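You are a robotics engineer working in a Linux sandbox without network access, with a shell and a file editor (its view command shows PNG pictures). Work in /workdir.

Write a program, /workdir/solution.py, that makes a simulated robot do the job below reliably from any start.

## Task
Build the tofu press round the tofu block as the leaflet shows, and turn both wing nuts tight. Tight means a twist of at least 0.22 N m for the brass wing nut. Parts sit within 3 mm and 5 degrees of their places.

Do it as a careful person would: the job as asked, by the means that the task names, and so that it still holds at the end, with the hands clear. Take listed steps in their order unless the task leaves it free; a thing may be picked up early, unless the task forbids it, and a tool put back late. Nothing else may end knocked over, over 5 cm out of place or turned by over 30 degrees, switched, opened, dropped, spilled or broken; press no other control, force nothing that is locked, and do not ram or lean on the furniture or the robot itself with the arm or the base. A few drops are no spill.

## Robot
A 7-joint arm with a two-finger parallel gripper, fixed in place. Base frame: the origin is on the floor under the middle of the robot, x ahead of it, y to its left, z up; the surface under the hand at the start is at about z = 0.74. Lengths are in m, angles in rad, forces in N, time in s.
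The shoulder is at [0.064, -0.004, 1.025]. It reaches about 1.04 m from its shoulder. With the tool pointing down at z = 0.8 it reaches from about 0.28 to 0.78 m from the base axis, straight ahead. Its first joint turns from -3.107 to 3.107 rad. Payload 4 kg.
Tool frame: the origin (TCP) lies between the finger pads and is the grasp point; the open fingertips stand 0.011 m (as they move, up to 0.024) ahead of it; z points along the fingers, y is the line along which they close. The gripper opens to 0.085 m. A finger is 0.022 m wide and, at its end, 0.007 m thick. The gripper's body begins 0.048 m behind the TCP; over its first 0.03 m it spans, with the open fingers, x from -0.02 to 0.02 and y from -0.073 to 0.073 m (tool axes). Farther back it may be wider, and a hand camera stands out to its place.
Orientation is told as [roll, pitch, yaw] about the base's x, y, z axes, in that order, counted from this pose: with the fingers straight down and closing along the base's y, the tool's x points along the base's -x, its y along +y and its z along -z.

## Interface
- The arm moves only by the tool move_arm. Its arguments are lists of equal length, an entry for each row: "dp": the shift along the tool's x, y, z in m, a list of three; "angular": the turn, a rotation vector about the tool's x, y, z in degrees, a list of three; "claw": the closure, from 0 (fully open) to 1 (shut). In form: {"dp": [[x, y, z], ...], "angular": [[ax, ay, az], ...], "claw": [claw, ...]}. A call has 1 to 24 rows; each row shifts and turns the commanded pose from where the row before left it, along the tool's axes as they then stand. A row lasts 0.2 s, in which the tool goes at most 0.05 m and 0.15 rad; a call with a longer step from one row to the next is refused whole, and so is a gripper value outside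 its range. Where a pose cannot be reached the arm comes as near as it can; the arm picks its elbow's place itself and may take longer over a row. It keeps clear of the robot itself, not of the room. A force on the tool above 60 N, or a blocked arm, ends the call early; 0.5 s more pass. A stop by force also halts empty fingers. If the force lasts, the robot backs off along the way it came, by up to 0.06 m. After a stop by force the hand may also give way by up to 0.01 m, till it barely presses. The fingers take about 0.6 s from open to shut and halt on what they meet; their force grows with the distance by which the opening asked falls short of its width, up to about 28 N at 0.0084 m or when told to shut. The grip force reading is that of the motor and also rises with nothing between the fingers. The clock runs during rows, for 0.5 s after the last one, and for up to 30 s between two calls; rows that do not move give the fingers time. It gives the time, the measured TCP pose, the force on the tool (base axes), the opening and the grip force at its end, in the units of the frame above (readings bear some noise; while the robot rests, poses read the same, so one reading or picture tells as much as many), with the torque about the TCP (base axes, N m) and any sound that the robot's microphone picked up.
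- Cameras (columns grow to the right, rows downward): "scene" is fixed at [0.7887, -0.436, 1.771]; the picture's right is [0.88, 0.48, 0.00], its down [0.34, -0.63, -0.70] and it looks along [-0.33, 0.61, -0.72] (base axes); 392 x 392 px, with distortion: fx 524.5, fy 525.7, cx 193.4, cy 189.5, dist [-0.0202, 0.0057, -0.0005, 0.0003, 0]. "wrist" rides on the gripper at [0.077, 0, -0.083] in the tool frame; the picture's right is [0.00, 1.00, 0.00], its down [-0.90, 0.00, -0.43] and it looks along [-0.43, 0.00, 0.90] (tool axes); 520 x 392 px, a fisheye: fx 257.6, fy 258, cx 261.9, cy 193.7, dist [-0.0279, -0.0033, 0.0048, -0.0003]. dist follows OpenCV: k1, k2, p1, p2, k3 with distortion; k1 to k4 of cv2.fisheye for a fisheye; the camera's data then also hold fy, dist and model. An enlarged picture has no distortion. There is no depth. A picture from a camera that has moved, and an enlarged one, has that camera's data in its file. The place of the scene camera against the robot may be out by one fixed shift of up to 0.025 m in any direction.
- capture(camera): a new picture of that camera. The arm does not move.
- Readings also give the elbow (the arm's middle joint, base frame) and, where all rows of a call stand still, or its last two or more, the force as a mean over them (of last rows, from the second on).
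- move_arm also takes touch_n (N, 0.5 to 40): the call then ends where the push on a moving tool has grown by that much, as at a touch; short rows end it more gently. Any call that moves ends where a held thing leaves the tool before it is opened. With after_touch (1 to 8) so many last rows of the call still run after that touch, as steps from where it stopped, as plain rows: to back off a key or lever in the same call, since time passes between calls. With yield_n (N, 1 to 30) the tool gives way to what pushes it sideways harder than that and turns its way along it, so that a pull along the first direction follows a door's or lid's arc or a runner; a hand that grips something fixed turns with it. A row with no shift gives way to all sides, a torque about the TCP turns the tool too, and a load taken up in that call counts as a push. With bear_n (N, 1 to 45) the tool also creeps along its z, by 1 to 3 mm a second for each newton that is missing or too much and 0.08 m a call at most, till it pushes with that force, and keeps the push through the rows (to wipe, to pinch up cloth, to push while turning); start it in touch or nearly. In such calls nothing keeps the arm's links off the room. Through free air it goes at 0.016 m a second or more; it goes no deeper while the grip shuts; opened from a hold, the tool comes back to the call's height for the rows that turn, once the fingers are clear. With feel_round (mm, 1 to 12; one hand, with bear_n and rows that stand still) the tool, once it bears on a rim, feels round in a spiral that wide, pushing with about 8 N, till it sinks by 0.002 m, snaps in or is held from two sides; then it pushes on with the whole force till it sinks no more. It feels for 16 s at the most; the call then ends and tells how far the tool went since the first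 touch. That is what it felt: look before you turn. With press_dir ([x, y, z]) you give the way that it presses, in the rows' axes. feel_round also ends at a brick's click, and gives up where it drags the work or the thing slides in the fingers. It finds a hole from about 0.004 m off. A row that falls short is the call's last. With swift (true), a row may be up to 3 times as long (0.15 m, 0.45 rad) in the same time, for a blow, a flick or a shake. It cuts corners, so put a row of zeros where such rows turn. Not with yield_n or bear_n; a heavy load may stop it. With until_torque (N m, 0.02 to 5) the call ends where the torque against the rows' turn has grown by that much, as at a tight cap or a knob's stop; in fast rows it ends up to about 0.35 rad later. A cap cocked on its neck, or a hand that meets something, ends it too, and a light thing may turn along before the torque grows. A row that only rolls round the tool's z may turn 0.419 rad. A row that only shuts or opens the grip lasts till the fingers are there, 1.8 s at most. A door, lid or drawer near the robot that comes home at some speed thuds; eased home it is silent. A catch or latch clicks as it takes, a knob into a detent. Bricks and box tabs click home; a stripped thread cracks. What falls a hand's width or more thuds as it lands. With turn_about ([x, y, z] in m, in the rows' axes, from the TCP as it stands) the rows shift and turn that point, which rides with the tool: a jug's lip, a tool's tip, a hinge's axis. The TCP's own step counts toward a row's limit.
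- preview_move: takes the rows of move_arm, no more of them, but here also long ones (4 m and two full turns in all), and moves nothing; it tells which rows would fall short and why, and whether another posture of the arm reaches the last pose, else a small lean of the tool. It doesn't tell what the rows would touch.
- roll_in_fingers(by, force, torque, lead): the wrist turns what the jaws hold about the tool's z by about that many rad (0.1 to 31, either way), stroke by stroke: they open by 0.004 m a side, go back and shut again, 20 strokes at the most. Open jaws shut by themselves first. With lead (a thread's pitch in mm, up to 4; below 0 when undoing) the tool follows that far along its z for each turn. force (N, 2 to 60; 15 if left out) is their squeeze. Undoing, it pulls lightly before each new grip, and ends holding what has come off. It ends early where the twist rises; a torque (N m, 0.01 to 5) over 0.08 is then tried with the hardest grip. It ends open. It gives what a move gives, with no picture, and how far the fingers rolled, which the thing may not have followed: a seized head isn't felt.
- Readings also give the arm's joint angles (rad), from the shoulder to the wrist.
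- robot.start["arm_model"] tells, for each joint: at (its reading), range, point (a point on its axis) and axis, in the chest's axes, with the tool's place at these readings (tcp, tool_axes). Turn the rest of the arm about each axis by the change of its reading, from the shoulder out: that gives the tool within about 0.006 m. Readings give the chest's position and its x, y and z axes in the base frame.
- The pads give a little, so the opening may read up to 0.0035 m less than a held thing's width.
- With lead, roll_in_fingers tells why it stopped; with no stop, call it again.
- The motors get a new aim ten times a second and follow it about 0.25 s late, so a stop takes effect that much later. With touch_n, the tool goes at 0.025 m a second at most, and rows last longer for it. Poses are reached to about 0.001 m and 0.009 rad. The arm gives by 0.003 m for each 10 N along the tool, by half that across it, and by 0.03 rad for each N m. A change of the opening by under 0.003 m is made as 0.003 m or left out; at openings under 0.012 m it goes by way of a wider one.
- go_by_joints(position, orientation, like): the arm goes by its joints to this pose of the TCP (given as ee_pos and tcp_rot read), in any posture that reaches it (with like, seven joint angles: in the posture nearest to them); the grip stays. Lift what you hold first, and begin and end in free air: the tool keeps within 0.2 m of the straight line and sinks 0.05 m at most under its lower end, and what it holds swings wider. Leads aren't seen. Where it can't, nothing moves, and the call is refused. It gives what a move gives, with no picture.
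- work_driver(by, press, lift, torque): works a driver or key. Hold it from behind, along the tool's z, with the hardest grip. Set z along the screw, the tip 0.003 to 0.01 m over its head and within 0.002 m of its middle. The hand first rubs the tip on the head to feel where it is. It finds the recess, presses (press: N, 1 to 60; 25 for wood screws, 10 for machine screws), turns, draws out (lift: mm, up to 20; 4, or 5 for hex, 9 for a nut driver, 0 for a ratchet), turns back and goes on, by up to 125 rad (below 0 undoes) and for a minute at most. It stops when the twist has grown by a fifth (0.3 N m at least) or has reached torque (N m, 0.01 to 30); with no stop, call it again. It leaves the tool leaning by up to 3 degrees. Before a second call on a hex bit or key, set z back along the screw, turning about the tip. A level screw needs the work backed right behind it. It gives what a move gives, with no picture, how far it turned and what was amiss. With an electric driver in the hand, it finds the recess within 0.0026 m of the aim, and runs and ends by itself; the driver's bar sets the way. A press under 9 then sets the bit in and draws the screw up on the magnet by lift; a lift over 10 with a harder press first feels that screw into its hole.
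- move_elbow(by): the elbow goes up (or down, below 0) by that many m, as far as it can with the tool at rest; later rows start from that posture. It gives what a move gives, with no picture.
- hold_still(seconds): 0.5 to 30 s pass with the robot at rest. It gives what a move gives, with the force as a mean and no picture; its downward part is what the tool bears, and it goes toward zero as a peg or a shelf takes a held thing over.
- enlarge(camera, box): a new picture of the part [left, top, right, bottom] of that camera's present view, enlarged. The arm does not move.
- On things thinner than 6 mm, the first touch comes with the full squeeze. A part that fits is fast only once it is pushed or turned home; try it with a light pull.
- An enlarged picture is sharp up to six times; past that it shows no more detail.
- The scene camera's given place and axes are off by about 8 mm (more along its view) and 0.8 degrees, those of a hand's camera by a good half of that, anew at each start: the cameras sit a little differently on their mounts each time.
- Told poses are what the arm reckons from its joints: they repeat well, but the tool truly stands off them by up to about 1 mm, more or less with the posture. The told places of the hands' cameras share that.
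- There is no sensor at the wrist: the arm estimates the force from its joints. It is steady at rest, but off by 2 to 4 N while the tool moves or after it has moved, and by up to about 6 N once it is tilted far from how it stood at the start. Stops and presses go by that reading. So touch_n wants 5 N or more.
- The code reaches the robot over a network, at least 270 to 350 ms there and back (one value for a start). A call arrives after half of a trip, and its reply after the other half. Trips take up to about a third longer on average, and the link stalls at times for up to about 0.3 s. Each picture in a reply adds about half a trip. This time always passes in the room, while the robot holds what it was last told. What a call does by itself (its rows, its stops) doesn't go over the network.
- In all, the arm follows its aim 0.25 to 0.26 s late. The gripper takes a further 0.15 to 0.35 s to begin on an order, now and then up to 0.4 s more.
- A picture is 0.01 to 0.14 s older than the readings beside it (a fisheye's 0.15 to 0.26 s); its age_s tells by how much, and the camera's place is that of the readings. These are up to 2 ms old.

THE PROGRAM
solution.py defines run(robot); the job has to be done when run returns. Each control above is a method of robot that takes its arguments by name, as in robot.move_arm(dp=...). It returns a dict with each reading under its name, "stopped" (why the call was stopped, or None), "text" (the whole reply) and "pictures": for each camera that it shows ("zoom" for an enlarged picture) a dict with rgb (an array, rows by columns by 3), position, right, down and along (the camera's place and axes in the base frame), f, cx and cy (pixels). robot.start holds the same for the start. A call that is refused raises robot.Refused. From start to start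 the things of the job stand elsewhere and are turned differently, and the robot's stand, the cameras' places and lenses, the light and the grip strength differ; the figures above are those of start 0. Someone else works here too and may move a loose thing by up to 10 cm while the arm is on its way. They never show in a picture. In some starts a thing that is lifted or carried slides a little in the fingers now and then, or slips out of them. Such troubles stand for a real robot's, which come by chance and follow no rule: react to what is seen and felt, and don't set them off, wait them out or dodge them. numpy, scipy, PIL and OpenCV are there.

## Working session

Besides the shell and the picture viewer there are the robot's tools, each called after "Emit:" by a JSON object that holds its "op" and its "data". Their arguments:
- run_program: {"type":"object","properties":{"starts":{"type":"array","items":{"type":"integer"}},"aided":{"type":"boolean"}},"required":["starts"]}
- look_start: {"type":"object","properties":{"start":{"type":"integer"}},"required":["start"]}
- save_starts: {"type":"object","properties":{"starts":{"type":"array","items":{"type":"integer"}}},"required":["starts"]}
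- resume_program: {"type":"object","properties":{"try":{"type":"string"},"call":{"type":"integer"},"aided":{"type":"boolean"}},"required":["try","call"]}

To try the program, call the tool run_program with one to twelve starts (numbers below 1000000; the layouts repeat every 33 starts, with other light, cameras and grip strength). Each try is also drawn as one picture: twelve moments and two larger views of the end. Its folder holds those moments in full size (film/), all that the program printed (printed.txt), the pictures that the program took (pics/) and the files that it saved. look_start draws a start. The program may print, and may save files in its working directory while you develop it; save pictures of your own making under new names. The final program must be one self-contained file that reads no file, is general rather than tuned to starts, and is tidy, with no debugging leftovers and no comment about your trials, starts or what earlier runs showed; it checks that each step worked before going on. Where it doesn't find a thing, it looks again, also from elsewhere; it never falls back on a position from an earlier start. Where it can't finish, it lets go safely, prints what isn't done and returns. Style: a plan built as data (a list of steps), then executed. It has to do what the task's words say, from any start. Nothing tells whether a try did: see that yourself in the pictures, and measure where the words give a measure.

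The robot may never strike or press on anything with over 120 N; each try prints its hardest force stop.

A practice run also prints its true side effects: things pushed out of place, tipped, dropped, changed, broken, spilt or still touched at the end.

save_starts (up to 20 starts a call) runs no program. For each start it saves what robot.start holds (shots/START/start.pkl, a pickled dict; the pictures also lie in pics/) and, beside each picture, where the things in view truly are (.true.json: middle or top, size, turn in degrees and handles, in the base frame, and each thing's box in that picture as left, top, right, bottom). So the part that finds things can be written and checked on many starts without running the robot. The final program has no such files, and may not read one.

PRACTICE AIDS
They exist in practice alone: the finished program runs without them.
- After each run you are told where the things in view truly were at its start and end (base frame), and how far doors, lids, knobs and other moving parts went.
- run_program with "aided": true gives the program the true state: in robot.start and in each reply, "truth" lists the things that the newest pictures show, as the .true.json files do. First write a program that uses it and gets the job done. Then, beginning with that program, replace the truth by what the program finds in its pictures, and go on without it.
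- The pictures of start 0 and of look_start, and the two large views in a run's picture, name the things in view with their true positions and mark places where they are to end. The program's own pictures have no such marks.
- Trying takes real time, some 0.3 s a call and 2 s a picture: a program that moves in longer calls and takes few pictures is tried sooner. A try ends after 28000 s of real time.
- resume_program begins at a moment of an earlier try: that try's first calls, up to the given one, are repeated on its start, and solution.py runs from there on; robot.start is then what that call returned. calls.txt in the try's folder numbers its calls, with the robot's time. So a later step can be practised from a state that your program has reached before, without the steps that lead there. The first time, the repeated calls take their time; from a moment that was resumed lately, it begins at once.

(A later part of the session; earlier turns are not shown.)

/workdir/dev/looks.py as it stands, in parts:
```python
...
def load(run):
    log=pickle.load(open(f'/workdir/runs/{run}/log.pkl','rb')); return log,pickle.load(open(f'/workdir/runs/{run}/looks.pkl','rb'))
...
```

```bash
cd /workdir; cat src/f_plan.py src/g_hands.py
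```

```text
# ---------------------------------------------------------------- choosing grips

ROOM, LITTLE_ROOM = 9 * MM, 4 * MM
HOVER = 0.06
MOST_TIP = 3 * DEG
SKEWS = (5, -5, 10, -10, 16, -16)


def gap(opening, tool, things):
    """The least distance between the hand and the things, which are given as (shape, pose)."""
    body, least = hand(opening), np.inf
    for shape, T in things:
        least = min(least, shape.distance(apply(inv(T) @ tool, body.points)).min(),
                    body.distance(apply(inv(tool) @ T, shape.points)).min())
    return least


@dataclass
class Move:
    """How to take a part (a grip, the tool's pose on it, the fingers' room), and where to: a target or a rest."""
    part: Thing
    grip: Grip
    approach: np.ndarray
    room: float
    to: np.ndarray
    final: bool
    cost: float


def way_out(tool):
    """The direction nearest to straight up in which the fingers slide along what they hold."""
    return unit(UP - tool[2, 1] * tool[:3, 1])


class Planner:
    """Finds grips that take a part to its place, by way of the table where no single grip does."""

    def __init__(self, bench, part):
        self.kin, self.rim, self.barred, self.width = bench.kin, bench.rim, bench.barred, bench.width
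        self.part, self.kind = part, part.kind
        others = [t for t in bench.things if t is not part]
        self.relief, self.bare_relief = Relief(others), Relief(others, 1.5 * MM)
        self.surroundings = [Relief([t for t in others if not t.seat and t is not bench.bed], margin)
                             for margin in (3 * MM, 7 * MM, 12 * MM)]
        self.spots = list(self.relief.free_spots(self.kin.shoulder[:2], bench.rim, bench.where(part)[:3, 3]))

    def effort(self, tools):
        """How awkward poses are for the arm; infinite where they, or the way up, are out of reach."""
        q = self.kin.joints(tools)
        effort = (q[..., 6] / 2.6) ** 4 + (q[..., 4] / 1.5) ** 2 + (q[..., 5] / 1.9) ** 6 + (0.3 / q[..., 3]) ** 2
        effort += (self.kin.overswing(tools) / 0.15) ** 4
        above = lifted(tools, HOVER + 0.02)
        swerve = norm((self.kin.within_reach(above) - above)[..., :2, 3])
        free = np.isfinite(effort) & (swerve < 0.025) & self.kin.reaches(self.kin.within_reach(lifted(tools, 0.16)))
        return np.where(free, effort + swerve / 0.02, np.inf)

    def efforts(self, T, tools, corners):
        """The effort of each of the tool's poses on the part at T, if it keeps the hand over the table."""
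        up = T[2] @ tools
        possible = (up[:, 2] < -np.cos(62 * DEG)) & (abs(up[:, 1]) < np.sin(42 * DEG))
        lowest = np.einsum("nij,nj->ni", corners[possible], up[possible, :3]).min(1, initial=0.1)
        possible[possible] = lowest + up[possible, 3] > TABLE_Z + 1.2 * MM
        efforts = np.full(len(tools), np.inf)
        efforts[possible] = self.effort(T @ tools[possible]) + (4 * up[:, 1] ** 2 + 8 * (1 + up[:, 2]) ** 3)[possible]
        return efforts

    def crowding(self, tools, opening):
        """A toll on poses at the press that bring the hand near the things round about it."""
        points = spread(tools, hand(opening).points)
        return sum(toll * ~relief.clears(points) for relief, toll in zip(self.surroundings, (30, 6, 2)))

    def room(self, tool, width):
        """How far the fingers can stand off a thing of that width on each side; zero if they do not fit."""
        for room, relief in ((ROOM, self.relief), (LITTLE_ROOM, self.bare_relief)):
            points = apply(tool, hand(width + 2 * room).points)
            if (relief.clears(points) and relief.clears(points + 0.03 * way_out(tool))
                    and self.bare_relief.clears(apply(tool, hand(width).points))):
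                return room
        return 0.0

    def placements(self):
        rests = [*self.kind.rests] + [rest @ HALF_TURN for rest in self.kind.rests if abs(rest[2, 2]) < 0.5]
        for spot, toll in self.spots:
            for rest, yaw in itertools.product(rests, np.arange(12) * 30 * DEG):
                T = self.kind.resting(rest, *spot, yaw)
                points = apply(T, self.kind.shape.points[::3])
                if all(self.relief.clears(points + [*side, 0]) for side in circle(0, 0, 0.012, 4)):
                    yield T, toll + 3

    def parking(self, tool):
        """A pose of the tool, turned about the upright, that sets the held part down in a free place."""
        options = []
        for (spot, toll), yaw in itertools.product(self.spots, np.arange(12) * 30 * DEG):
            turned = turn(z=yaw) @ tool
            points = apply(turned @ self.part.pose, self.part.shape.points)
            lowest = min(points[:, 2].min(), apply(turned, hand(self.width).corners)[:, 2].min())
            offset = np.r_[spot - points[:, :2].mean(0), TABLE_Z + MM - lowest]
            if self.relief.clears(points + offset) and self.room(shift(*offset) @ turned, self.width) == ROOM:
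                options.append((self.effort(shift(*offset) @ turned) + toll, shift(*offset) @ turned))
        effort, best = min(options, key=lambda option: option[0], default=(np.inf, None))
        if effort == np.inf:
            raise Trouble(f"there is no room to put the {self.part.name} down")
        return best

    def stroke(self, random):
        """Start and end of a level stroke of the shut fingertips that pushes or draws the part into the open."""
        part, options = self.part, []
        points, top = apply(part.pose, part.shape.points), Relief([part], 0)
        for angle in np.arange(16) * np.pi / 8:
            way = np.array([np.cos(angle), np.sin(angle), 0])
            ahead = points + np.array([0.01, 0.025, 0.045])[:, None, None] * way
            blocked = np.clip(self.bare_relief.under(ahead) - ahead[..., 2], 0, 0.02).mean() / (0.5 * MM)
            blocked += 2 * (inside(self.rim, part.middle + 0.04 * way) < min(0, inside(self.rim, part.middle)))
            line = part.middle - np.arange(0, 0.12, MM)[:, None] * way
            edge = line[max(np.flatnonzero(top.under(line) > TABLE_Z), default=0)]
            heights = np.arange(points[:, 2].min() + 3 * MM, top.under(edge + 2 * MM * way) - 3 * MM, 4 * MM)
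            starts = [(np.r_[(edge - 0.016 * way)[:2], z], 0.05, 30 * (z - heights[0])) for z in heights]
            starts.append((np.r_[part.middle[:2], top.under(part.middle) - 3 * MM], 0.035, 1.5))
            for (tips, length, cost), roll in itertools.product(starts, np.arange(4) * np.pi / 2):
                start = shift(*tips) @ turn(z=angle + roll) @ DOWN @ shift(z=-fingertip(0))
                tools = np.array([shift(*way * length * t) @ start for t in np.linspace(0, 1, 5)])
                if tips[2] > TABLE_Z + 2 * MM and self.bare_relief.clears(spread(tools, hand(0).points)).all():
                    options.append((blocked + cost + self.effort(tools).max() / 3 + random.random(), start, tools[-1]))
        cost, *stroke = min(options, key=lambda option: option[0], default=(np.inf,))
        if cost == np.inf:
            raise Lost(part, "can be neither gripped nor pushed")
        return stroke

    def first_move(self, targets, entry, direct=True):
        """The move that the part needs next; unless `direct`, it goes to the table first."""
        return (direct and self.search(targets, entry, [], self.kind.fitting, True, ())
                or self.search(targets, entry, list(self.placements()), self.kind.handling, direct, SKEWS))

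    def squared(self):
        """The pose that a wing nut would have if it had not rolled or tipped, with its wing tips where they are."""
        T = self.part.pose
        up = max(np.vstack([np.eye(3)[1:], -np.eye(3)[1:]]) @ T[:3, :3].T, key=lambda axis: axis[2])
        tips = apply(T, WING_TIPS)
        square = shift(*tips) @ turn(*unit(np.cross(up, UP)) * np.arccos(min(up[2], 1))) @ shift(*-tips) @ T
        floor = apply(T, NUT.points)[:, 2].min()
        return lifted(square, (floor if floor > TABLE_Z + 2 * MM else TABLE_Z) - apply(square, NUT.points)[:, 2].min())

    def approaches(self, grips, skews):
        """For each grip the effort, the tool's pose on the part and the fingers' room; askew if need be."""
        tries = [(0, grips.tools)] + [(abs(skew), np.array([g.askew(skew * DEG) for g in grips.all])) for skew in skews]
        if self.kind is WING_NUT:
            tries[1:1] = [(1 + mm, inv(self.part.pose) @ lifted(self.squared(), mm * MM) @ grips.tools) for mm in (0, 1.5)]
        best, tools, rooms = np.full(len(grips.all), np.inf), grips.tools.copy(), np.zeros(len(grips.all))
        for toll, tried in tries:
            efforts = self.efforts(self.part.pose, tried, grips.corners) + toll
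            for n in np.flatnonzero(efforts < best):
                room = self.room(self.part.pose @ tried[n], grips.all[n].width)
                if room and efforts[n] + 4 * (room < ROOM) < best[n] and (self.part, grips.all[n]) not in self.barred:
                    best[n], tools[n], rooms[n] = efforts[n] + 4 * (room < ROOM), tried[n], room
        return best, tools, rooms

    def search(self, targets, entry, placements, grips, direct, skews):
        """The first move of the cheapest chain of moves; room for the hand at a placement is checked as needed."""
        openings, approaches, rooms = self.approaches(grips, skews)
        if openings.min() == np.inf:
            return None
        tolls = np.array([toll for _, toll in placements])
        efforts = np.array([self.efforts(T, grips.tools, grips.corners) for T, _ in placements])
        endings = np.full((len(targets), len(grips.all)), np.inf)
        for ending, target in zip(endings, targets):
            T, tools = lifted(target, entry), self.kind.fitting.tools
            ending[:len(tools)] = np.minimum(self.effort(T @ tools),
                                             self.effort(self.kin.tipped(T, T[:3, 3], MOST_TIP) @ tools) + 12)
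            ending[:len(tools)] += self.crowding(target @ tools, self.kind.grips[0].width + 6 * MM)
        checked = set()
        while True:
            values, stops = [grips.costs + endings.min(0)], []
            for _ in range(5 if placements else 0):
                onward = efforts + (tolls + (efforts + values[-1]).min(1))[:, None]
                stops.append(onward.argmin(0))
                values.append(grips.costs + onward.min(0))
            totals = np.array(values) + openings
            if not direct:
                totals[0] = np.inf
            if totals.min() == np.inf:
                return None
            depth, first = np.unravel_index(totals.argmin(), totals.shape)
            chain, n = [], first
            for level in reversed(range(depth)):
                chain.append(stops[level][n])
                n = np.argmin(efforts[chain[-1]] + values[level])
            if checked.issuperset(chain):
                goal = placements[chain[0]][0] if depth else targets[endings[:, first].argmin()]
                return Move(self.part, grips.all[first], approaches[first], rooms[first], goal, not depth, totals.min())
            for k in set(chain) - checked:
                checked.add(k)
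                for n in np.flatnonzero(np.isfinite(efforts[k])):
                    if self.room(placements[k][0] @ grips.tools[n], grips.all[n].width) < ROOM:
                        efforts[k, n] = np.inf


# ---------------------------------------------------------------- taking, putting down and fitting

END_DIP, END_PLAY = 3.2 * MM, 2.5 * MM
SOFT_SQUEEZE = 5 * MM


class Handler(Lookout):
    """Takes parts and sets them down, looking before and after."""

    def __init__(self, robot):
        super().__init__(robot)
        self.barred = set()

    def measure(self, thing, otherwise=None, least=FOUND):
        """Looks closely at a thing on the table or in the hand; tells how far it had moved."""
        before = thing.pose
        views = self.close_views(self.outline(thing), 14)
        share = track(views, thing, self.things, otherwise)
        moved = norm(apply(thing.pose, thing.shape.corners) - apply(before, thing.shape.corners)).max()
        note("  measure", snap(views, self.things, [thing]), thing.name, share, tw(inv(before) @ thing.pose))
        if share < least:
            thing.pose = before
            raise Lost(thing)
        return moved

    def take(self, move):
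        """Picks a part up; False if it was found so far from its place that the grip must be chosen anew."""
        part, grip, arm = move.part, move.grip, self.arm
        way = way_out(part.pose @ move.approach)
        self.ready(grip.width + 2 * move.room)
        self.travel(shift(*way * HOVER) @ part.pose @ move.approach)
        mistakable = sum(part.resembles(t) for t in self.things if not t.seat) > 1
        if self.measure(part, least=0.73 if mistakable else FOUND) > 5 * MM:
            return False
        tool, part.seat = part.pose @ move.approach, None
        self.move(self.kin.within_reach(shift(*way * 0.04) @ tool))
        if self.lower(tool) > 2 * MM:
            self.barred.add((part, grip))
            raise Lost(part, "cannot be reached that way")
        for opening in (grip.width + 2 * MM, grip.width - SOFT_SQUEEZE) if part.kind.soft else (0,):
            arm.grip(opening, settle=part.kind.soft)
        note("  grip", part.name, arm.opening * 1000, arm.stopped, arm.force)
        if abs(arm.opening - grip.width + 2 * MM * part.kind.soft) > 6 * MM:
            arm.grip(grip.width + 2 * move.room)
            self.barred.add((part, grip))
            raise Lost(part, "is not between the fingers")
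        slid = twist(inv(arm.tool) @ tool) * [1, 0, 1, 0, 1, 0]
        part.pose, unmoved = (pose(slid[:3], slid[3:]) @ inv(T) for T in (grip.tool, move.approach))
        part.held, self.load, self.width, self.barred = True, part, grip.width, set()
        if part.kind is TOFU_BLOCK and grip.width > 45 * MM:
            part.shape = tofu_block(arm.opening / MM)
        self.rise(np.clip(np.ptp(self.outline(part)[:, 2]) + 0.015, 0.035, 0.08), way)
        self.measure(part, None if np.allclose(part.pose, unmoved) else unmoved)
        return True

    def let_go(self, room=ROOM):
        part = self.load
        part.pose, part.shape, part.held, self.load = self.where(part), part.kind.shape, False, None
        self.arm.grip(max(self.width, self.arm.opening) + 2 * room)

    def put_down(self, move):
        """Sets the load on the table: square if the hand has room for that, else as it is, to right itself."""
        part, planner = self.load, Planner(self, self.load)
        tool = move.to @ inv(part.pose)
        if planner.efforts(shift(z=MM), tool[None], hand(self.width).corners[None])[0] == np.inf:
            tool = move.to @ move.grip.tool
        self.travel(lifted(tool, 0.03))
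        for height in (0.008, 0.3 * MM):
            self.measure(part)
            lowest = min(apply(tool @ part.pose, part.shape.points)[:, 2].min(),
                         apply(tool, hand(self.width).corners)[:, 2].min() - MM)
            if self.lower(self.kin.within_reach(lifted(tool, TABLE_Z + height - lowest))) > 5 * MM:
                raise Trouble(f"there is no room to put the {part.name} down")
        self.let_go()
        part.pose = shift(*(part.middle - apply(move.to, part.shape.middle))[:2]) @ move.to
        self.rise(HOVER)
        self.measure(part)

    def feel_round(self):
        """Bears lightly on the load and feels round for the place where it sinks in."""
        p0 = self.arm.tool
        self.arm.send([Arm.STILL] * 2, bear_n=6, feel_round=4, press_dir=(-self.arm.tool[2, :3]).tolist())
        self.arm.aim = self.arm.tool
        note("  feel", (self.arm.tool - p0)[:3, 3] * 1000, self.arm.force, self.robot.log[-1][2]["text"][-300:])
        self.check_load()

    def shove(self, part):
        """Moves a part that cannot be gripped a little way with the fingertips."""
        start, end = Planner(self, part).stroke(self.random)
        note(" shove", part.name, tw(part.pose), tw(start), tw(end))
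        self.ready(0)
        self.travel(lifted(start, HOVER))
        if self.measure(part) < 5 * MM:
            self.move(lifted(start, 0.03))
            short = self.lower(start, push=6)
            self.arm.follow([lifted(end, max(short - MM, 0))], step=4 * MM, touch_n=12)
            part.seat, self.barred = None, set()
            raise Lost(part, "had to be pushed free")

    def free_hand(self):
        """Sets down whatever may still be held; tells where the part has to be looked for."""
        part = self.load
        if not self.fingers_empty():
            self.rise(HOVER)
            tool = Planner(self, part).parking(self.arm.tool)
            self.travel(lifted(tool, 0.04))
            self.lower(tool, push=6)
        self.let_go()
        spot, part.pose = part.middle, None
        return spot

    def recover(self, trouble):
        """Frees the hand, backs off and looks anew where things may have changed."""
        lost = trouble.thing if isinstance(trouble, Lost) else None
        spots = [lost.middle if lost and lost.pose is not None and not lost.held else self.arm.tool[:3, 3]]
        if self.load:
            spots.insert(0, self.free_hand())
        if self.lowest(self.arm.tool) < self.ceiling():
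            self.rise(HOVER)
        if self.rim is not None:
            self.review(spots[0], suspect=lost)
            if norm(spots[-1][:2] - spots[0][:2]) > 0.1:
                self.review(spots[-1])
            self.find_missing()


class Builder(Handler):
    """Fits parts into the seats on the bed."""

    def __init__(self, robot, seats):
        super().__init__(robot)
        self.seats, self.order, self.inspected = seats, [seat.kind for seat in seats], False

    def occupant(self, seat):
        return next((t for t in self.things if t.seat is seat), None)

    def loose(self, kind):
        """The parts of a kind that are not fitted; one that lies on the bed or has tumbled comes alone."""
        parts = [t for t in self.things if t.kind is kind and t.pose is not None and not t.seat]
        tumbled = [t for t in parts if t.pose[2, :3] @ kind.rests[0][2, :3] < 0.9 and t.kind is not WING_NUT]
        return [t for t in parts if self.on_bed(t)] or tumbled or parts

    def on_bed(self, part):
        points = apply(inv(self.bed.pose) @ part.pose, part.shape.points)
        return (abs(points[:, :2]) < BED.high[:2] - 5 * MM).all(1).any()

    def advance(self, parts, seat, direct=True):
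        """Makes the next move of one of the parts; tells its place on the bed if it is now held ready for that."""
        targets = [self.bed.pose @ place for place in seat.places]
        moves = [Planner(self, part).first_move(targets, seat.entry + 5 * MM, direct) for part in parts]
        if not any(moves):
            return self.shove(self.random.choice(parts))
        move = min(filter(None, moves), key=lambda move: move.cost)
        note(" move", move.part.name, move.final, move.cost, move.room * 1000, tw(move.part.pose), tw(move.to), tw(move.grip.tool))
        if self.take(move):
            return inv(self.bed.pose) @ move.to if move.final else self.put_down(move)

    def fetch(self, seat):
        """Clears the way to a seat and gets a part into the hand for it; tells which way round it goes in."""
        for _ in range(20):
            stage, parts = self.order.index(seat.kind), self.loose(seat.kind)
            on_top = [t for t in self.things if t.kind.grips and t.pose is not None and self.on_bed(t)
                      and (not t.seat or self.order.index(t.kind) > stage)]
            if not parts or any(t.tight for t in on_top):
                raise Trouble(f"there is no {seat.kind.name} to be had")
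            if on_top and on_top != parts[:1]:
                part = max(on_top, key=lambda t: self.outline(t)[:, 2].max() + (not t.seat and t not in parts))
                self.advance([part], self.seats[self.order.index(part.kind)], direct=False)
            elif (place := self.advance(parts, seat)) is not None:
                return place
        raise Trouble(f"the {seat.kind.name} could not be got into a fitting grip")

    def look_at_bed(self, inertia=0.0):
        """Measures the bed with what is built on it, and the part in the hand."""
        bed, before, held = self.bed, self.bed.pose, self.load.pose
        bed.pose = on_table(*before[:2, 3], heading(before))
        views = self.close_views(np.vstack([self.outline(t) for t in (bed, self.load)]), 0)
        found = fit(views, {bed: sigmas(2, 2, 0.4, 0.03, 0.03, 1)}, self.things, reaches=WIDE_REACH)[bed][0]
        if found < 0.4:
            note("  bed", snap(views, self.things, [bed]), found)
            bed.pose = before
            raise Lost(bed)
        self.carry_along(before)
        share = track(views, self.load, self.things, inertia=inertia)
        note("  bed", snap(views, self.things, [bed, self.load]), tw(inv(before) @ bed.pose), found, tw(inv(held) @ self.load.pose), share)
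        if share < 0.75:
            self.load.pose = held
            self.measure(self.load)

    def tool_for(self, place, height):
        """The tool's pose with the load over a place on the bed, tipped a little if the arm needs that."""
        over = self.bed.pose @ lifted(place, height)
        tools = [self.kin.tipped(over @ inv(self.load.pose), over[:3, 3], angle)
                 for angle in np.linspace(0, 1.3 * MOST_TIP, 20)]
        return tools[np.argmax(self.kin.reaches(np.array(tools)))]

    def line_up(self, place, height):
        """Holds the load that high over its place, looking and correcting till it is true."""
        for _ in range(4):
            aimed = self.tool_for(place, height)
            self.move(self.kin.within_reach(aimed), step=0.01)
            expected = aimed @ self.load.pose, self.bed.pose
            self.look_at_bed()
            off = misfit(self.load.shape, inv(self.bed.pose) @ aimed @ self.load.pose, inv(expected[1]) @ expected[0])
            if norm(off[:3]) + norm(off[3:]) * norm(self.load.shape.size) / 2 < 1.6 * MM:
                break
        self.move(self.tool_for(place, height), step=0.003)

    def clearance(self, place, height):
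        """How far the opened hand keeps off what is built, with the load that high over a place."""
        built = [(t.shape, t.pose) for t in self.things if t.seat or t is self.bed]
        return gap(self.width + 6 * MM, self.tool_for(place, height), built)

    def release_height(self, seat, place):
        """How far over its place the load must be let go for the hand to keep off what is built."""
        least = seat.entry - 0.5 * MM if seat.snug else 0.7 * MM
        for height in np.arange(least, np.clip(seat.entry / 3, least + 2.5 * MM, 0.02), 0.5 * MM):
            if self.clearance(place, height) > 1.2 * MM:
                return height
        raise Trouble(f"the {self.load.name} sits badly in the fingers")

    def dipped(self, place, end):
        """A place, with that end of the load dipped and drawn back from the end of the recess."""
        return place @ shift(-end * END_PLAY) @ turn(y=end * END_DIP / self.load.shape.high[0])

    def leading_end(self, seat, place):
        """The end that goes first into a snug seat: the one under the camera, if the hand has room for that."""
        front = np.sign(self.load.pose[0, 0]) * seat.snug
        rooms = [min(self.clearance(self.dipped(place, end), seat.entry), 3 * MM) for end in (front, -front)]
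        return -front if rooms[1] > rooms[0] + 1.2 * MM else front

    def insert(self, seat, place):
        """Lowers the load into its place; where it catches, lifts it, looks and tries again.

        In a snug seat one end dips in short of the recess's end, and then slides up to that.
        """
        part, top = self.load, seat.entry + 5 * MM + END_DIP * seat.snug
        self.travel(self.tool_for(self.dipped(place, self.leading_end(seat, place)), seat.entry + 0.04))
        self.measure(part)
        self.look_at_bed()
        for attempt, aside in enumerate(np.array([(0, 0), (0, 0), (0, 1), (0, -1), (1, 0), (-1, 0)]) * MM):
            end = self.leading_end(seat, place)
            aim = self.dipped(place, end) @ shift(*aside)
            self.line_up(aim, top)
            height = self.release_height(seat, aim)
            note("  at entry", misfit(part.shape, self.where(part), self.bed.pose @ aim) * [1e3, 1e3, 1e3, 57.3, 57.3, 57.3], height * 1000, "end", end * np.sign(part.pose[0, 0]))
            heights = np.linspace(top, height, int((top - height) / (3.9 * MM)) + 2)[1:]
            short = self.lower(*[self.tool_for(aim, h) for h in heights])
            if short > 2 * MM and part.kind is WING_NUT:
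                self.feel_round()
            self.look_at_bed(inertia=0.12)
            off = misfit(part.shape, self.where(part), self.bed.pose @ aim)
            leeway = np.clip(seat.entry / 3, 2.2 * MM, 4 * MM) + 0.4 * MM * attempt * (short < MM)
            note("  down", short * 1000, off * [1e3, 1e3, 1e3, 57.3, 57.3, 57.3], self.arm.force)
            if off[2] - end * off[4] * part.shape.high[0] < height + leeway and norm(off[3:]) < 4 * DEG:
                if seat.snug:
                    slide = (self.bed.pose @ place)[:3, 0] * end * (END_PLAY + 1.5 * MM)
                    self.arm.follow([shift(*slide) @ self.arm.aim], step=MM, touch_n=7)
                return
            self.rise(top - off[2])
        raise Trouble(f"the {part.name} does not go into its place")

    def install(self, seat):
        """Brings a part into the seat, unless one has fallen into it, and checks that it sits there."""
        part = next((t for t in self.loose(seat.kind) if self.sits_in(t, seat)), None)
        if not part:
            place, part = self.fetch(seat), self.load
            self.insert(seat, place)
            self.let_go(3 * MM)
            part.pose = self.bed.pose @ place
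            self.rise(0.05)
        part.seat, part.tight, self.inspected = seat, False, False
        self.review(self.bed.middle, (0.27, 0.27, 0.27))
        if not part.seat:
            print(f"The {part.name} does not sit right yet.")
```

```bash
cd /workdir; cat src/h_nuts.py src/i_job.py; cat dev/harness.py dev/snap.py dev/state.py; cat dev/sum.sh
```

```text
# ---------------------------------------------------------------- turning the wing nuts

PITCH = 1.25 * MM
BAR_TOP = (SHOULDER + 14) * MM
ROUND_HUB, ROUND_WINGS = 21 * MM, 60 * MM
WING_LAG = 30 * DEG
TWIST_ENOUGH, TWIST_FELT, TWIST_WANTED = 0.33, 0.4, 0.55


@dataclass(frozen=True)
class Stance:
    """How the hand goes round a nut: about an axis leant towards the robot, and tipped away from its camera."""
    bearing: float
    lean: float
    tip: float
    start: float

    def tool(self, roll):
        """The tool's pose over the middle of the nut's underside."""
        return (shift(z=(13 + 10 * np.sin(self.lean + self.tip)) * MM) @ turn(z=self.bearing) @ turn(y=-self.lean)
                @ DOWN @ turn(z=self.start + roll) @ turn(y=self.tip) @ shift(z=5 * MM - fingertip(ROUND_HUB)))


class NutTurner:
    """Turns a wing nut by half turns. The fingers lie loosely round its hub and push its wings."""

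    def __init__(self, bench, nut):
        self.bench, self.arm, self.nut = bench, bench.arm, nut
        planner, options = Planner(bench, nut), []
        x, y = nut.pose[:2, 3] - bench.kin.shoulder[:2]
        for lean, tip, start in itertools.product(range(0, 17, 4), range(0, 19, 6), range(0, 360, 15)):
            stance = Stance(np.arctan2(y, x), lean * DEG, tip * DEG, start * DEG)
            tools = shift(*nut.pose[:2, 3], TABLE_Z + BAR_TOP) @ [stance.tool(roll * DEG) for roll in range(-30, 200, 15)]
            effort = planner.effort(tools).max() + (lean + tip) / 10
            if effort < np.inf and all(planner.bare_relief.clears(spread(tools, hand(opening).points)).all()
                                       for opening in (ROUND_HUB, ROUND_WINGS)):
                options.append((effort + planner.crowding(tools, ROUND_WINGS).max(), stance))
        if not options:
            raise Trouble("there is no room to turn the wing nut")
        self.stance = min(options, key=lambda option: option[0])[1]
        note("  stance", np.array([self.stance.lean, self.stance.tip, self.stance.start]) / DEG, min(o[0] for o in options))

    def tool(self, roll=0.0):
        return shift(*self.nut.pose[:3, 3]) @ self.stance.tool(roll)

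    def roll(self, angle, **options):
        count = int(abs(angle) / (8 * DEG)) + 1
        return self.arm.send([twist(inv(self.tool()) @ self.tool(angle / count))] * count, **options)

    def height(self):
        """Looks at the nut; tells how far it is above the bar."""
        nut, things = self.nut, self.bench.things
        views = self.bench.close_views(self.bench.outline(nut), 20, 1)
        before = nut.pose
        sweep(views, nut, things, [sigmas(0, 0, 4, 0, 0, 0), sigmas(0, 0, 0, 0, 0, 20)])
        share = fit(views, {nut: sigmas(0.7, 0.7, 2, 0.1, 0.1, 10)}, things, reaches=WIDE_REACH)[nut][0]
        note("  nut", snap(views, things, [nut]), share, tw(inv(before) @ nut.pose), (inv(self.bench.bed.pose) @ nut.pose)[2, 3] * 1000)
        height = (inv(self.bench.bed.pose) @ nut.pose)[2, 3] - BAR_TOP
        if share < ABSENT:
            nut.pose = before
            raise Lost(nut)
        nut.pose = shift(*before[:2, 3], nut.pose[2, 3]) @ turn(z=heading(nut.pose))
        return height

    def press_on(self, idle):
        """Turns on in small steps while a twist is there but not yet as wanted; tells the twist reached."""
        felt = []
        for _ in range(20):
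            self.roll(2 * DEG)
            felt.append(self.arm.torque[2] - idle)
            if felt[-1] > TWIST_WANTED or len(felt) > 7 and max(felt) < TWIST_FELT / 2:
                break
        note("  felt", idle, np.array(felt), self.arm.torque[2])
        return self.steady_torque()

    def steady_torque(self):
        """The torque about the upright on the resting hand, as a mean of several readings."""
        readings = []
        for _ in range(5):
            self.arm.rest()
            readings.append(self.arm.torque[2])
        note("  steady", np.array(readings))
        return np.mean(readings)

    def stroke(self, start):
        """One stroke from that roll of the hand to the end of its half turn; tells the twist that stopped it."""
        self.bench.move(self.tool(start))
        self.arm.grip(ROUND_HUB)
        before, idle = heading(self.arm.tool), self.arm.torque[2]
        borne = None if self.roll(np.pi - start, until_torque=TWIST_FELT) else self.press_on(idle)
        turned = (before - heading(self.arm.tool) + 0.5) % (2 * np.pi) - 0.5
        self.arm.grip(ROUND_WINGS)
        drop = min(PITCH * turned / (2 * np.pi), self.nut.pose[2, 3] - self.bench.bed.pose[2, 3] - BAR_TOP)
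        self.nut.pose = shift(*self.nut.pose[:3, 3] - [0, 0, drop]) @ turn(z=heading(self.arm.tool) + WING_LAG)
        return 0.0 if borne is None else borne - self.steady_torque()

    def alignment(self):
        """The roll in the hand's half turn at which the fingers can shut on either side of the wings."""
        return (heading(self.tool()) - heading(self.nut.pose) + WING_LAG / 2 + WING_LAG) % np.pi - WING_LAG

    def tighten(self):
        self.bench.ready(ROUND_WINGS)
        self.bench.travel(lifted(self.tool(self.alignment()), 0.03))
        self.height()
        if self.bench.lower(self.tool(self.alignment())) > 2 * MM:
            raise Trouble("the hand met something at the wing nut")
        for _ in range(20):
            start = self.alignment()
            self.roll(start - np.pi / 2 - wrap(heading(self.tool(np.pi / 2)) - heading(self.arm.aim)))
            reached = self.stroke(start)
            note("  stroke", start / DEG, reached, self.arm.angles[[2, 6]])
            if reached > TWIST_ENOUGH:
                break
        height = self.height()
        self.bench.rise(0.04)
        if reached < TWIST_ENOUGH or height > 2.5 * MM:
            raise Trouble("the wing nut does not go down tight on the bar")
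        print(f"A wing nut is down on the bar with a twist of {reached:.2f} N m.")
        self.nut.tight = True


# ---------------------------------------------------------------- the plan

class Survey:
    title = "finding all parts"

    def done(self, builder):
        return builder.rim is not None and not any(t.kind.grips for t in builder.missing())

    def do(self, builder):
        if builder.rim is None:
            builder.survey()
        builder.find_missing()
        for thing in builder.missing():
            if thing.kind.grips:
                raise Trouble(f"the {thing.name} cannot be found")


@dataclass(frozen=True)
class Fit:
    seat: Seat

    @property
    def title(self):
        return f"fitting the {self.seat.name}"

    def done(self, builder):
        return builder.occupant(self.seat) is not None

    def do(self, builder):
        builder.install(self.seat)


@dataclass(frozen=True)
class Tighten:
    seat: Seat

    @property
    def title(self):
        return f"tightening the {self.seat.name}"

    def done(self, builder):
        return getattr(builder.occupant(self.seat), "tight", False)

    def do(self, builder):
        NutTurner(builder, builder.occupant(self.seat)).tighten()


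class Inspect:
    title = "checking the finished press"

    def done(self, builder):
        return builder.inspected

    def do(self, builder):
        builder.review(builder.bed.middle)
        builder.inspected = True


def seat(name, kind, x, y, z, entry, turned=SAME, snug=False):
    return Seat(name, kind, shift(x * MM, y * MM, z * MM) @ turned, entry * MM, snug)


FIRST_NUT = seat("first wing nut", WING_NUT, STUD_X, 0, 124.5, 6)
SECOND_NUT = seat("second wing nut", WING_NUT, -STUD_X, 0, 124.5, 6)
PLAN = [
    Survey(),
    Fit(seat("drain board", DRAIN_BOARD, 0, 0, RECESS_FLOOR, 4, snug=True)),
    Fit(seat("tofu", TOFU_BLOCK, 0, 0, 32, 3)),
    Fit(seat("first long board", LONG_BOARD, 0, 36, GROOVE_FLOOR, 8, snug=True)),
    Fit(seat("second long board", LONG_BOARD, 0, -36, GROOVE_FLOOR, 8, snug=True)),
    Fit(seat("first short board", SHORT_BOARD, 54, 0, BED_TOP, 61, QUARTER_TURN)),
    Fit(seat("second short board", SHORT_BOARD, -54, 0, BED_TOP, 61, QUARTER_TURN)),
    Fit(seat("lid", PRESS_LID, 0, 0, 73, 9)),
    Fit(seat("cross bar", CROSS_BAR, 0, 0, SHOULDER, 27)),
    Fit(FIRST_NUT),
    Tighten(FIRST_NUT),
    Fit(SECOND_NUT),
    Tighten(SECOND_NUT),
    Inspect(),
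]
ATTEMPTS = 40


def execute(plan, builder):
    """Does the first step that is not done, again and again, recovering from troubles on the way."""
    attempts, trouble = collections.Counter(), None
    while pending := [step for step in plan if not step.done(builder)]:
        attempts[pending[0]] += 1
        if attempts[pending[0]] > ATTEMPTS:
            return
        try:
            if trouble:
                builder.recover(trouble)
                trouble = None
            else:
                note("STEP", pending[0].title, len(builder.robot.log))
                pending[0].do(builder)
        except (Trouble, builder.robot.Refused) as error:
            note("TROUBLE", str(error), len(builder.robot.log))
            print(f"While {pending[0].title}: {error}.")
            trouble = error


def withdraw(builder):
    """Leaves the hand empty and clear of everything."""
    for _ in range(3):
        try:
            if builder.load:
                builder.free_hand()
            builder.move(builder.aloft(lifted(builder.arm.tool, 0.05)), step=0.015)
            return
        except (Trouble, builder.robot.Refused) as error:
            print(f"While withdrawing: {error}.")


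def run(robot):
    builder = Builder(robot, [step.seat for step in PLAN if isinstance(step, Fit)])
    try:
        execute(PLAN, builder)
    finally:
        withdraw(builder)
    undone = [step.title for step in PLAN if not step.done(builder)]
    print("Not done: " + "; ".join(undone) + "." if undone else "The press is built and both wing nuts are tight.")

import pickle as _pk, time as _time, traceback as _tb
_run=run
def _clean(r):
    return {k:v for k,v in r.items() if k!='truth'}
class _Spy:
    def __init__(s,r): s._r=r; s.start=_clean(r.start); s.Refused=r.Refused; s.log=[('start',{},r.start)]; s.truth=r.start.get('truth')
    def __getattr__(s,n):
        f=getattr(s._r,n)
        def g(**k):
            try: r=f(**k)
            except s.Refused as e: s.log.append((n,k,str(e))); note('REFUSED',n,str(e)[:200]); raise
            s.log.append((n,k,r))
            if r.get('truth'): s.truth=r['truth']
            return _clean(r)
        return g
_F=open('note.txt','w')
def note(*a):
    print(*[np.round(x,2).tolist() if isinstance(x,(np.ndarray,float,np.floating)) else x for x in a],file=_F,flush=True)
def tw(T): return twist(T)*[1e3,1e3,1e3,1/DEG,1/DEG,1/DEG]
def run(robot):
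    spy=_Spy(robot)
    try: globals().get('main',_run)(spy)
    except Exception: note(_tb.format_exc()); print(_tb.format_exc()[-600:])
    finally: _pk.dump(spy.log,open('log.pkl','wb'))

import os as _os
_os.makedirs('ov',exist_ok=True); _N=[0]
def overlay(view,things,show,k=1.5):
    im=cv2.resize(view.lens['rgb'][:,:,::-1],None,fx=k,fy=k,interpolation=cv2.INTER_CUBIC)
    for t in show:
        if t.pose is None: continue
        e=Edges(view,t,things,0.001)
        if not e.count: continue
        miss,c=e.peaks(0.0006); noise=np.hypot(0.3,0.12e-3*e.scale)
        for p,m,cc,n,o in zip(e.at,miss,c,noise,e.outline):
            q=(p+0.5)*k-0.5
            cv2.circle(im,(int(q[0]*16),int(q[1]*16)),20 if o else 12,(0,255,0) if cc>2 and abs(m)<3*n else (0,0,255),-1,cv2.LINE_AA,4)
    return im
def snap(views,things,show):
    _N[0]+=1
    for i,v in enumerate(views): cv2.imwrite(f'ov/{_N[0]:03d}_{i}.jpg',overlay(v,things,show))
    return '#%d'%_N[0]

_B=[]; _init=Builder.__init__
def _binit(s,*a): _init(s,*a); _B.append(s)
Builder.__init__=_binit
_note=note
def dump_state(b,n):
    _os.makedirs('st',exist_ok=True)
    __import__("pickle").dump(dict(things=[(t.pose,t.seat and t.seat.name,t.tight) for t in b.things],error=b.camera.error,rim=b.rim,tint=b.tint,spots=b.spots.astype('f4'),claw=b.arm.claw,start=b._start if hasattr(b,'_start') else b.robot.start),open(f'st/{n}.pkl','wb'))
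def note(*a):
    _note(*a)
    if a[0]=='STEP' and _B and _B[-1].rim is not None and not _B[-1].load: dump_state(_B[-1],a[2]-1+globals().get('CALL',0))
def restore(robot,path):
    st=_pk.load(open(path,'rb')); now=robot.start; robot.start=st['start']
    b=Builder(robot,[step.seat for step in PLAN if isinstance(step,Fit)]); b._start=robot.start; robot.start=now
    b.camera.error,b.rim,b.tint,b.spots,b.arm.claw,b.surveys=st['error'],st['rim'],st['tint'],st['spots'].astype(float),st['claw'],1
    for t,(T,s,tight) in zip(b.things,st['things']): t.pose,t.seat,t.tight=T,next((x for x in b.seats if x.name==s),None),tight
    b.arm.rest(); b.arm.aim=b.arm.tool
    return b

_LOOKS=[]
def _hook(cls,name):
    f=getattr(cls,name)
    def g(s,*a,**k):
        rec=dict(name=name,first=len(s.robot.log),error=s.camera.error,tint=s.tint,before=[(t.pose,t.held,t.seat and t.seat.name,t.shape.size[1]) for t in s.things],
                 thing=s.things.index(a[0]) if a and isinstance(a[0],Thing) else None,otherwise=a[1] if name=='measure' and len(a)>1 else None,spot=a[0] if name=='review' else None,opening=s.arm.opening)
        try: return f(s,*a,**k)
        finally:
            rec.update(last=len(s.robot.log),after=[t.pose for t in s.things]); _LOOKS.append(rec)
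            __import__('pickle').dump(_LOOKS,open('looks.pkl','wb'))
    setattr(cls,name,g)
_hook(Handler,'measure'); _hook(Builder,'look_at_bed'); _hook(Lookout,'review')
#!/bin/bash
# short digest of a run's notes
grep -E "${2:-STEP|TROUBLE|lower stopped|  down|feel| move |shove|REFUSED|survey|Trace|Error|found}" /workdir/runs/$1/note.txt | sed -e 's/stopped in row \([0-9]*\): the force[^[]*/r\1 /' | awk '{ if ($1=="move") print " move",$2,$3,$4,$5; else if ($1=="feel") print " feel",$2,$3,$4; else print }' | cut -c1-${3:-130}
```

```bash
cd /workdir; ls runs | tail -12; head -20 runs/046_start31/note.txt | cut -c1-200; python3 - <<'E'
import pickle,glob,numpy as np
np.set_printoptions(precision=2,suppress=True,linewidth=160)
for s in sorted(glob.glob('shots/*/start.pkl'),key=lambda p:int(p.split('/')[1])):
    st=pickle.load(open(s,'rb'))
    print(s.split('/')[1],np.array(st['ee_pos']),np.array(st['tcp_rot']),np.array(st['joint angles']),np.array(st['elbow']))
E
```

```text
042_start22
043_start22
044_start23
045_start23
046_start18
046_start22
046_start29
046_start30
046_start31
046_start32
046_start66
046_start67
STEP finding all parts 1
TROUBLE the arm was stopped: it fell short of its aim 4
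STEP finding all parts 4
TROUBLE the arm was stopped: it fell short of its aim 6
STEP finding all parts 6
TROUBLE the arm was stopped: it fell short of its aim 8
STEP finding all parts 8
TROUBLE the arm was stopped: it fell short of its aim 10
STEP finding all parts 10
TROUBLE the arm was stopped: it fell short of its aim 12
STEP finding all parts 12
TROUBLE the arm was stopped: it fell short of its aim 14
STEP finding all parts 14
TROUBLE the arm was stopped: it fell short of its aim 16
STEP finding all parts 16
TROUBLE the arm was stopped: it fell short of its aim 18
STEP finding all parts 18
TROUBLE the arm was stopped: it fell short of its aim 20
STEP finding all parts 20
TROUBLE the arm was stopped: it fell short of its aim 22
0 [0.27 0.26 1.14] [ 0. -0.  0.] [ 0.84  0.05 -0.04  1.51  0.    1.58  2.26] [0.08 0.01 1.45]
1 [0.45 0.08 1.12] [0. 0. 0.] [-0.56  0.41 -1.18  1.36  0.38  1.61  2.57] [ 0.19 -0.09  1.41]
2 [0.47 0.09 1.05] [0. 0. 0.] [-0.52  0.51 -1.17  1.5   0.47  1.45  2.48] [ 0.23 -0.11  1.4 ]
3 [0.43 0.15 1.08] [0. 0. 0.] [-0.28  0.36 -0.96  1.48  0.29  1.45  2.46] [ 0.2  -0.05  1.42]
4 [0.38 0.26 1.13] [-0.  0.  0.] [ 0.65  0.24 -0.04  1.33  0.01  1.58  2.45] [0.14 0.06 1.43]
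5 [0.43 0.15 1.11] [0. 0. 0.] [-0.16  0.3  -0.77  1.39  0.21  1.53  2.55] [ 0.18 -0.03  1.43]
6 [0.38 0.01 1.14] [ 0. -0.  0.] [-1.94 -0.46 -1.27  1.54 -0.45  1.73 -2.51] [0.12 0.18 1.4 ]
7 [0.35 0.14 1.15] [0. 0. 0.] [ 0.25  0.02 -0.21  1.49  0.01  1.62  2.68] [ 0.07 -0.    1.44]
8 [0.44 0.23 1.14] [ 0. -0.  0.] [ 0.33  0.33 -0.33  1.18  0.1   1.64  2.51] [0.19 0.04 1.42]
9 [0.44 0.24 1.13] [0. 0. 0.] [ 0.36  0.35 -0.33  1.16  0.11  1.64  2.48] [0.2  0.04 1.42]
10 [ 0.41 -0.21  1.1 ] [0. 0. 0.] [-0.1   0.24  0.59  1.45 -0.13  1.5  -2.46] [ 0.16 -0.02  1.43]
11 [0.04 0.37 1.1 ] [-0.    0.    0.01] [ 1.6   0.15 -0.03  1.51  0.    1.49  1.52] [0.06 0.06 1.44]
12 [0.2  0.32 1.16] [0. 0. 0.] [ 1.15  0.08 -0.01  1.42  0.    1.64  1.99] [0.08 0.03 1.44]
13 [0.36 0.11 1.16] [0. 0. 0.] [-0.87  0.26 -1.56  1.46  0.26  1.67  2.48] [ 0.12 -0.09  1.43]
14 [0.36 0.29 1.08] [0. 0. 0.] [ 0.72  0.25 -0.04  1.46  0.01  1.43  2.37] [0.14 0.07 1.43]
15 [0.43 0.16 1.11] [0. 0. 0.] [-0.08  0.28 -0.67  1.39  0.17  1.53  2.56] [ 0.17 -0.01  1.43]
16 [ 0.42 -0.22  1.15] [0. 0. 0.] [-0.29  0.26  0.37  1.24 -0.09  1.66 -2.49] [ 0.16 -0.04  1.43]
17 [0.42 0.19 1.07] [0. 0. 0.] [-0.06  0.32 -0.75  1.51  0.21  1.4   2.44] [ 0.19 -0.01  1.43]
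18 [0.32 0.33 1.09] [-0.  0. -0.] [ 0.91  0.26  0.02  1.42 -0.01  1.46  2.25] [0.13 0.08 1.43]
19 [0.26 0.38 1.09] [0. 0. 0.] [ 1.09  0.28  0.01  1.39 -0.    1.48  2.07] [0.12 0.1  1.43]
20 [0.47 0.26 1.05] [ 0. -0.  0.] [ 0.37  0.46 -0.32  1.27  0.14  1.44  2.46] [0.23 0.06 1.4 ]
21 [0.08 0.45 1.05] [ 0. -0.  0.] [1.52 0.35 0.   1.41 0.   1.38 1.62] [0.07 0.14 1.42]
22 [-0.    0.38  1.13] [0. 0. 0.] [ 1.74  0.16  0.    1.41 -0.    1.58  1.41] [0.05 0.07 1.44]
23 [ 0.45 -0.09  1.1 ] [0. 0. 0.] [ 0.21  0.22  0.58  1.45 -0.12  1.51 -2.77] [0.15 0.01 1.43]
24 [0.19 0.32 1.16] [ 0. -0.  0.] [ 1.17  0.08 -0.    1.42  0.    1.64  1.97] [0.08 0.03 1.44]
25 [ 0.38 -0.    1.14] [0. 0. 0.] [ 1.91 -0.56  1.18  1.59  0.53  1.76  2.46] [ 0.14 -0.2   1.38]
26 [0.19 0.4  1.08] [ 0.  0. -0.] [ 1.24  0.26 -0.    1.45  0.    1.44  1.89] [0.1  0.1  1.43]
27 [0.46 0.03 1.11] [0. 0. 0.] [-0.69  0.41 -1.17  1.4   0.37  1.58  2.7 ] [ 0.18 -0.11  1.41]
28 [0.42 0.18 1.05] [ 0. -0.  0.] [-0.11  0.32 -0.76  1.55  0.22  1.36  2.47] [ 0.19 -0.02  1.42]
29 [ 0.43 -0.16  1.14] [0. 0. 0.] [-0.02  0.22  0.52  1.32 -0.11  1.63 -2.62] [ 0.16 -0.01  1.43]
30 [0.45 0.3  1.08] [ 0. -0.  0.] [ 0.53  0.45 -0.19  1.17  0.08  1.52  2.43] [0.22 0.09 1.4 ]
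31 [ 0.38 -0.02  1.15] [0. 0. 0.] [ 1.89 -0.57  1.15  1.54  0.54  1.82  2.48] [ 0.14 -0.21  1.38]
32 [0.39 0.19 1.14] [0. 0. 0.] [ 0.18  0.18 -0.42  1.37  0.08  1.6   2.55] [0.13 0.01 1.44]
```

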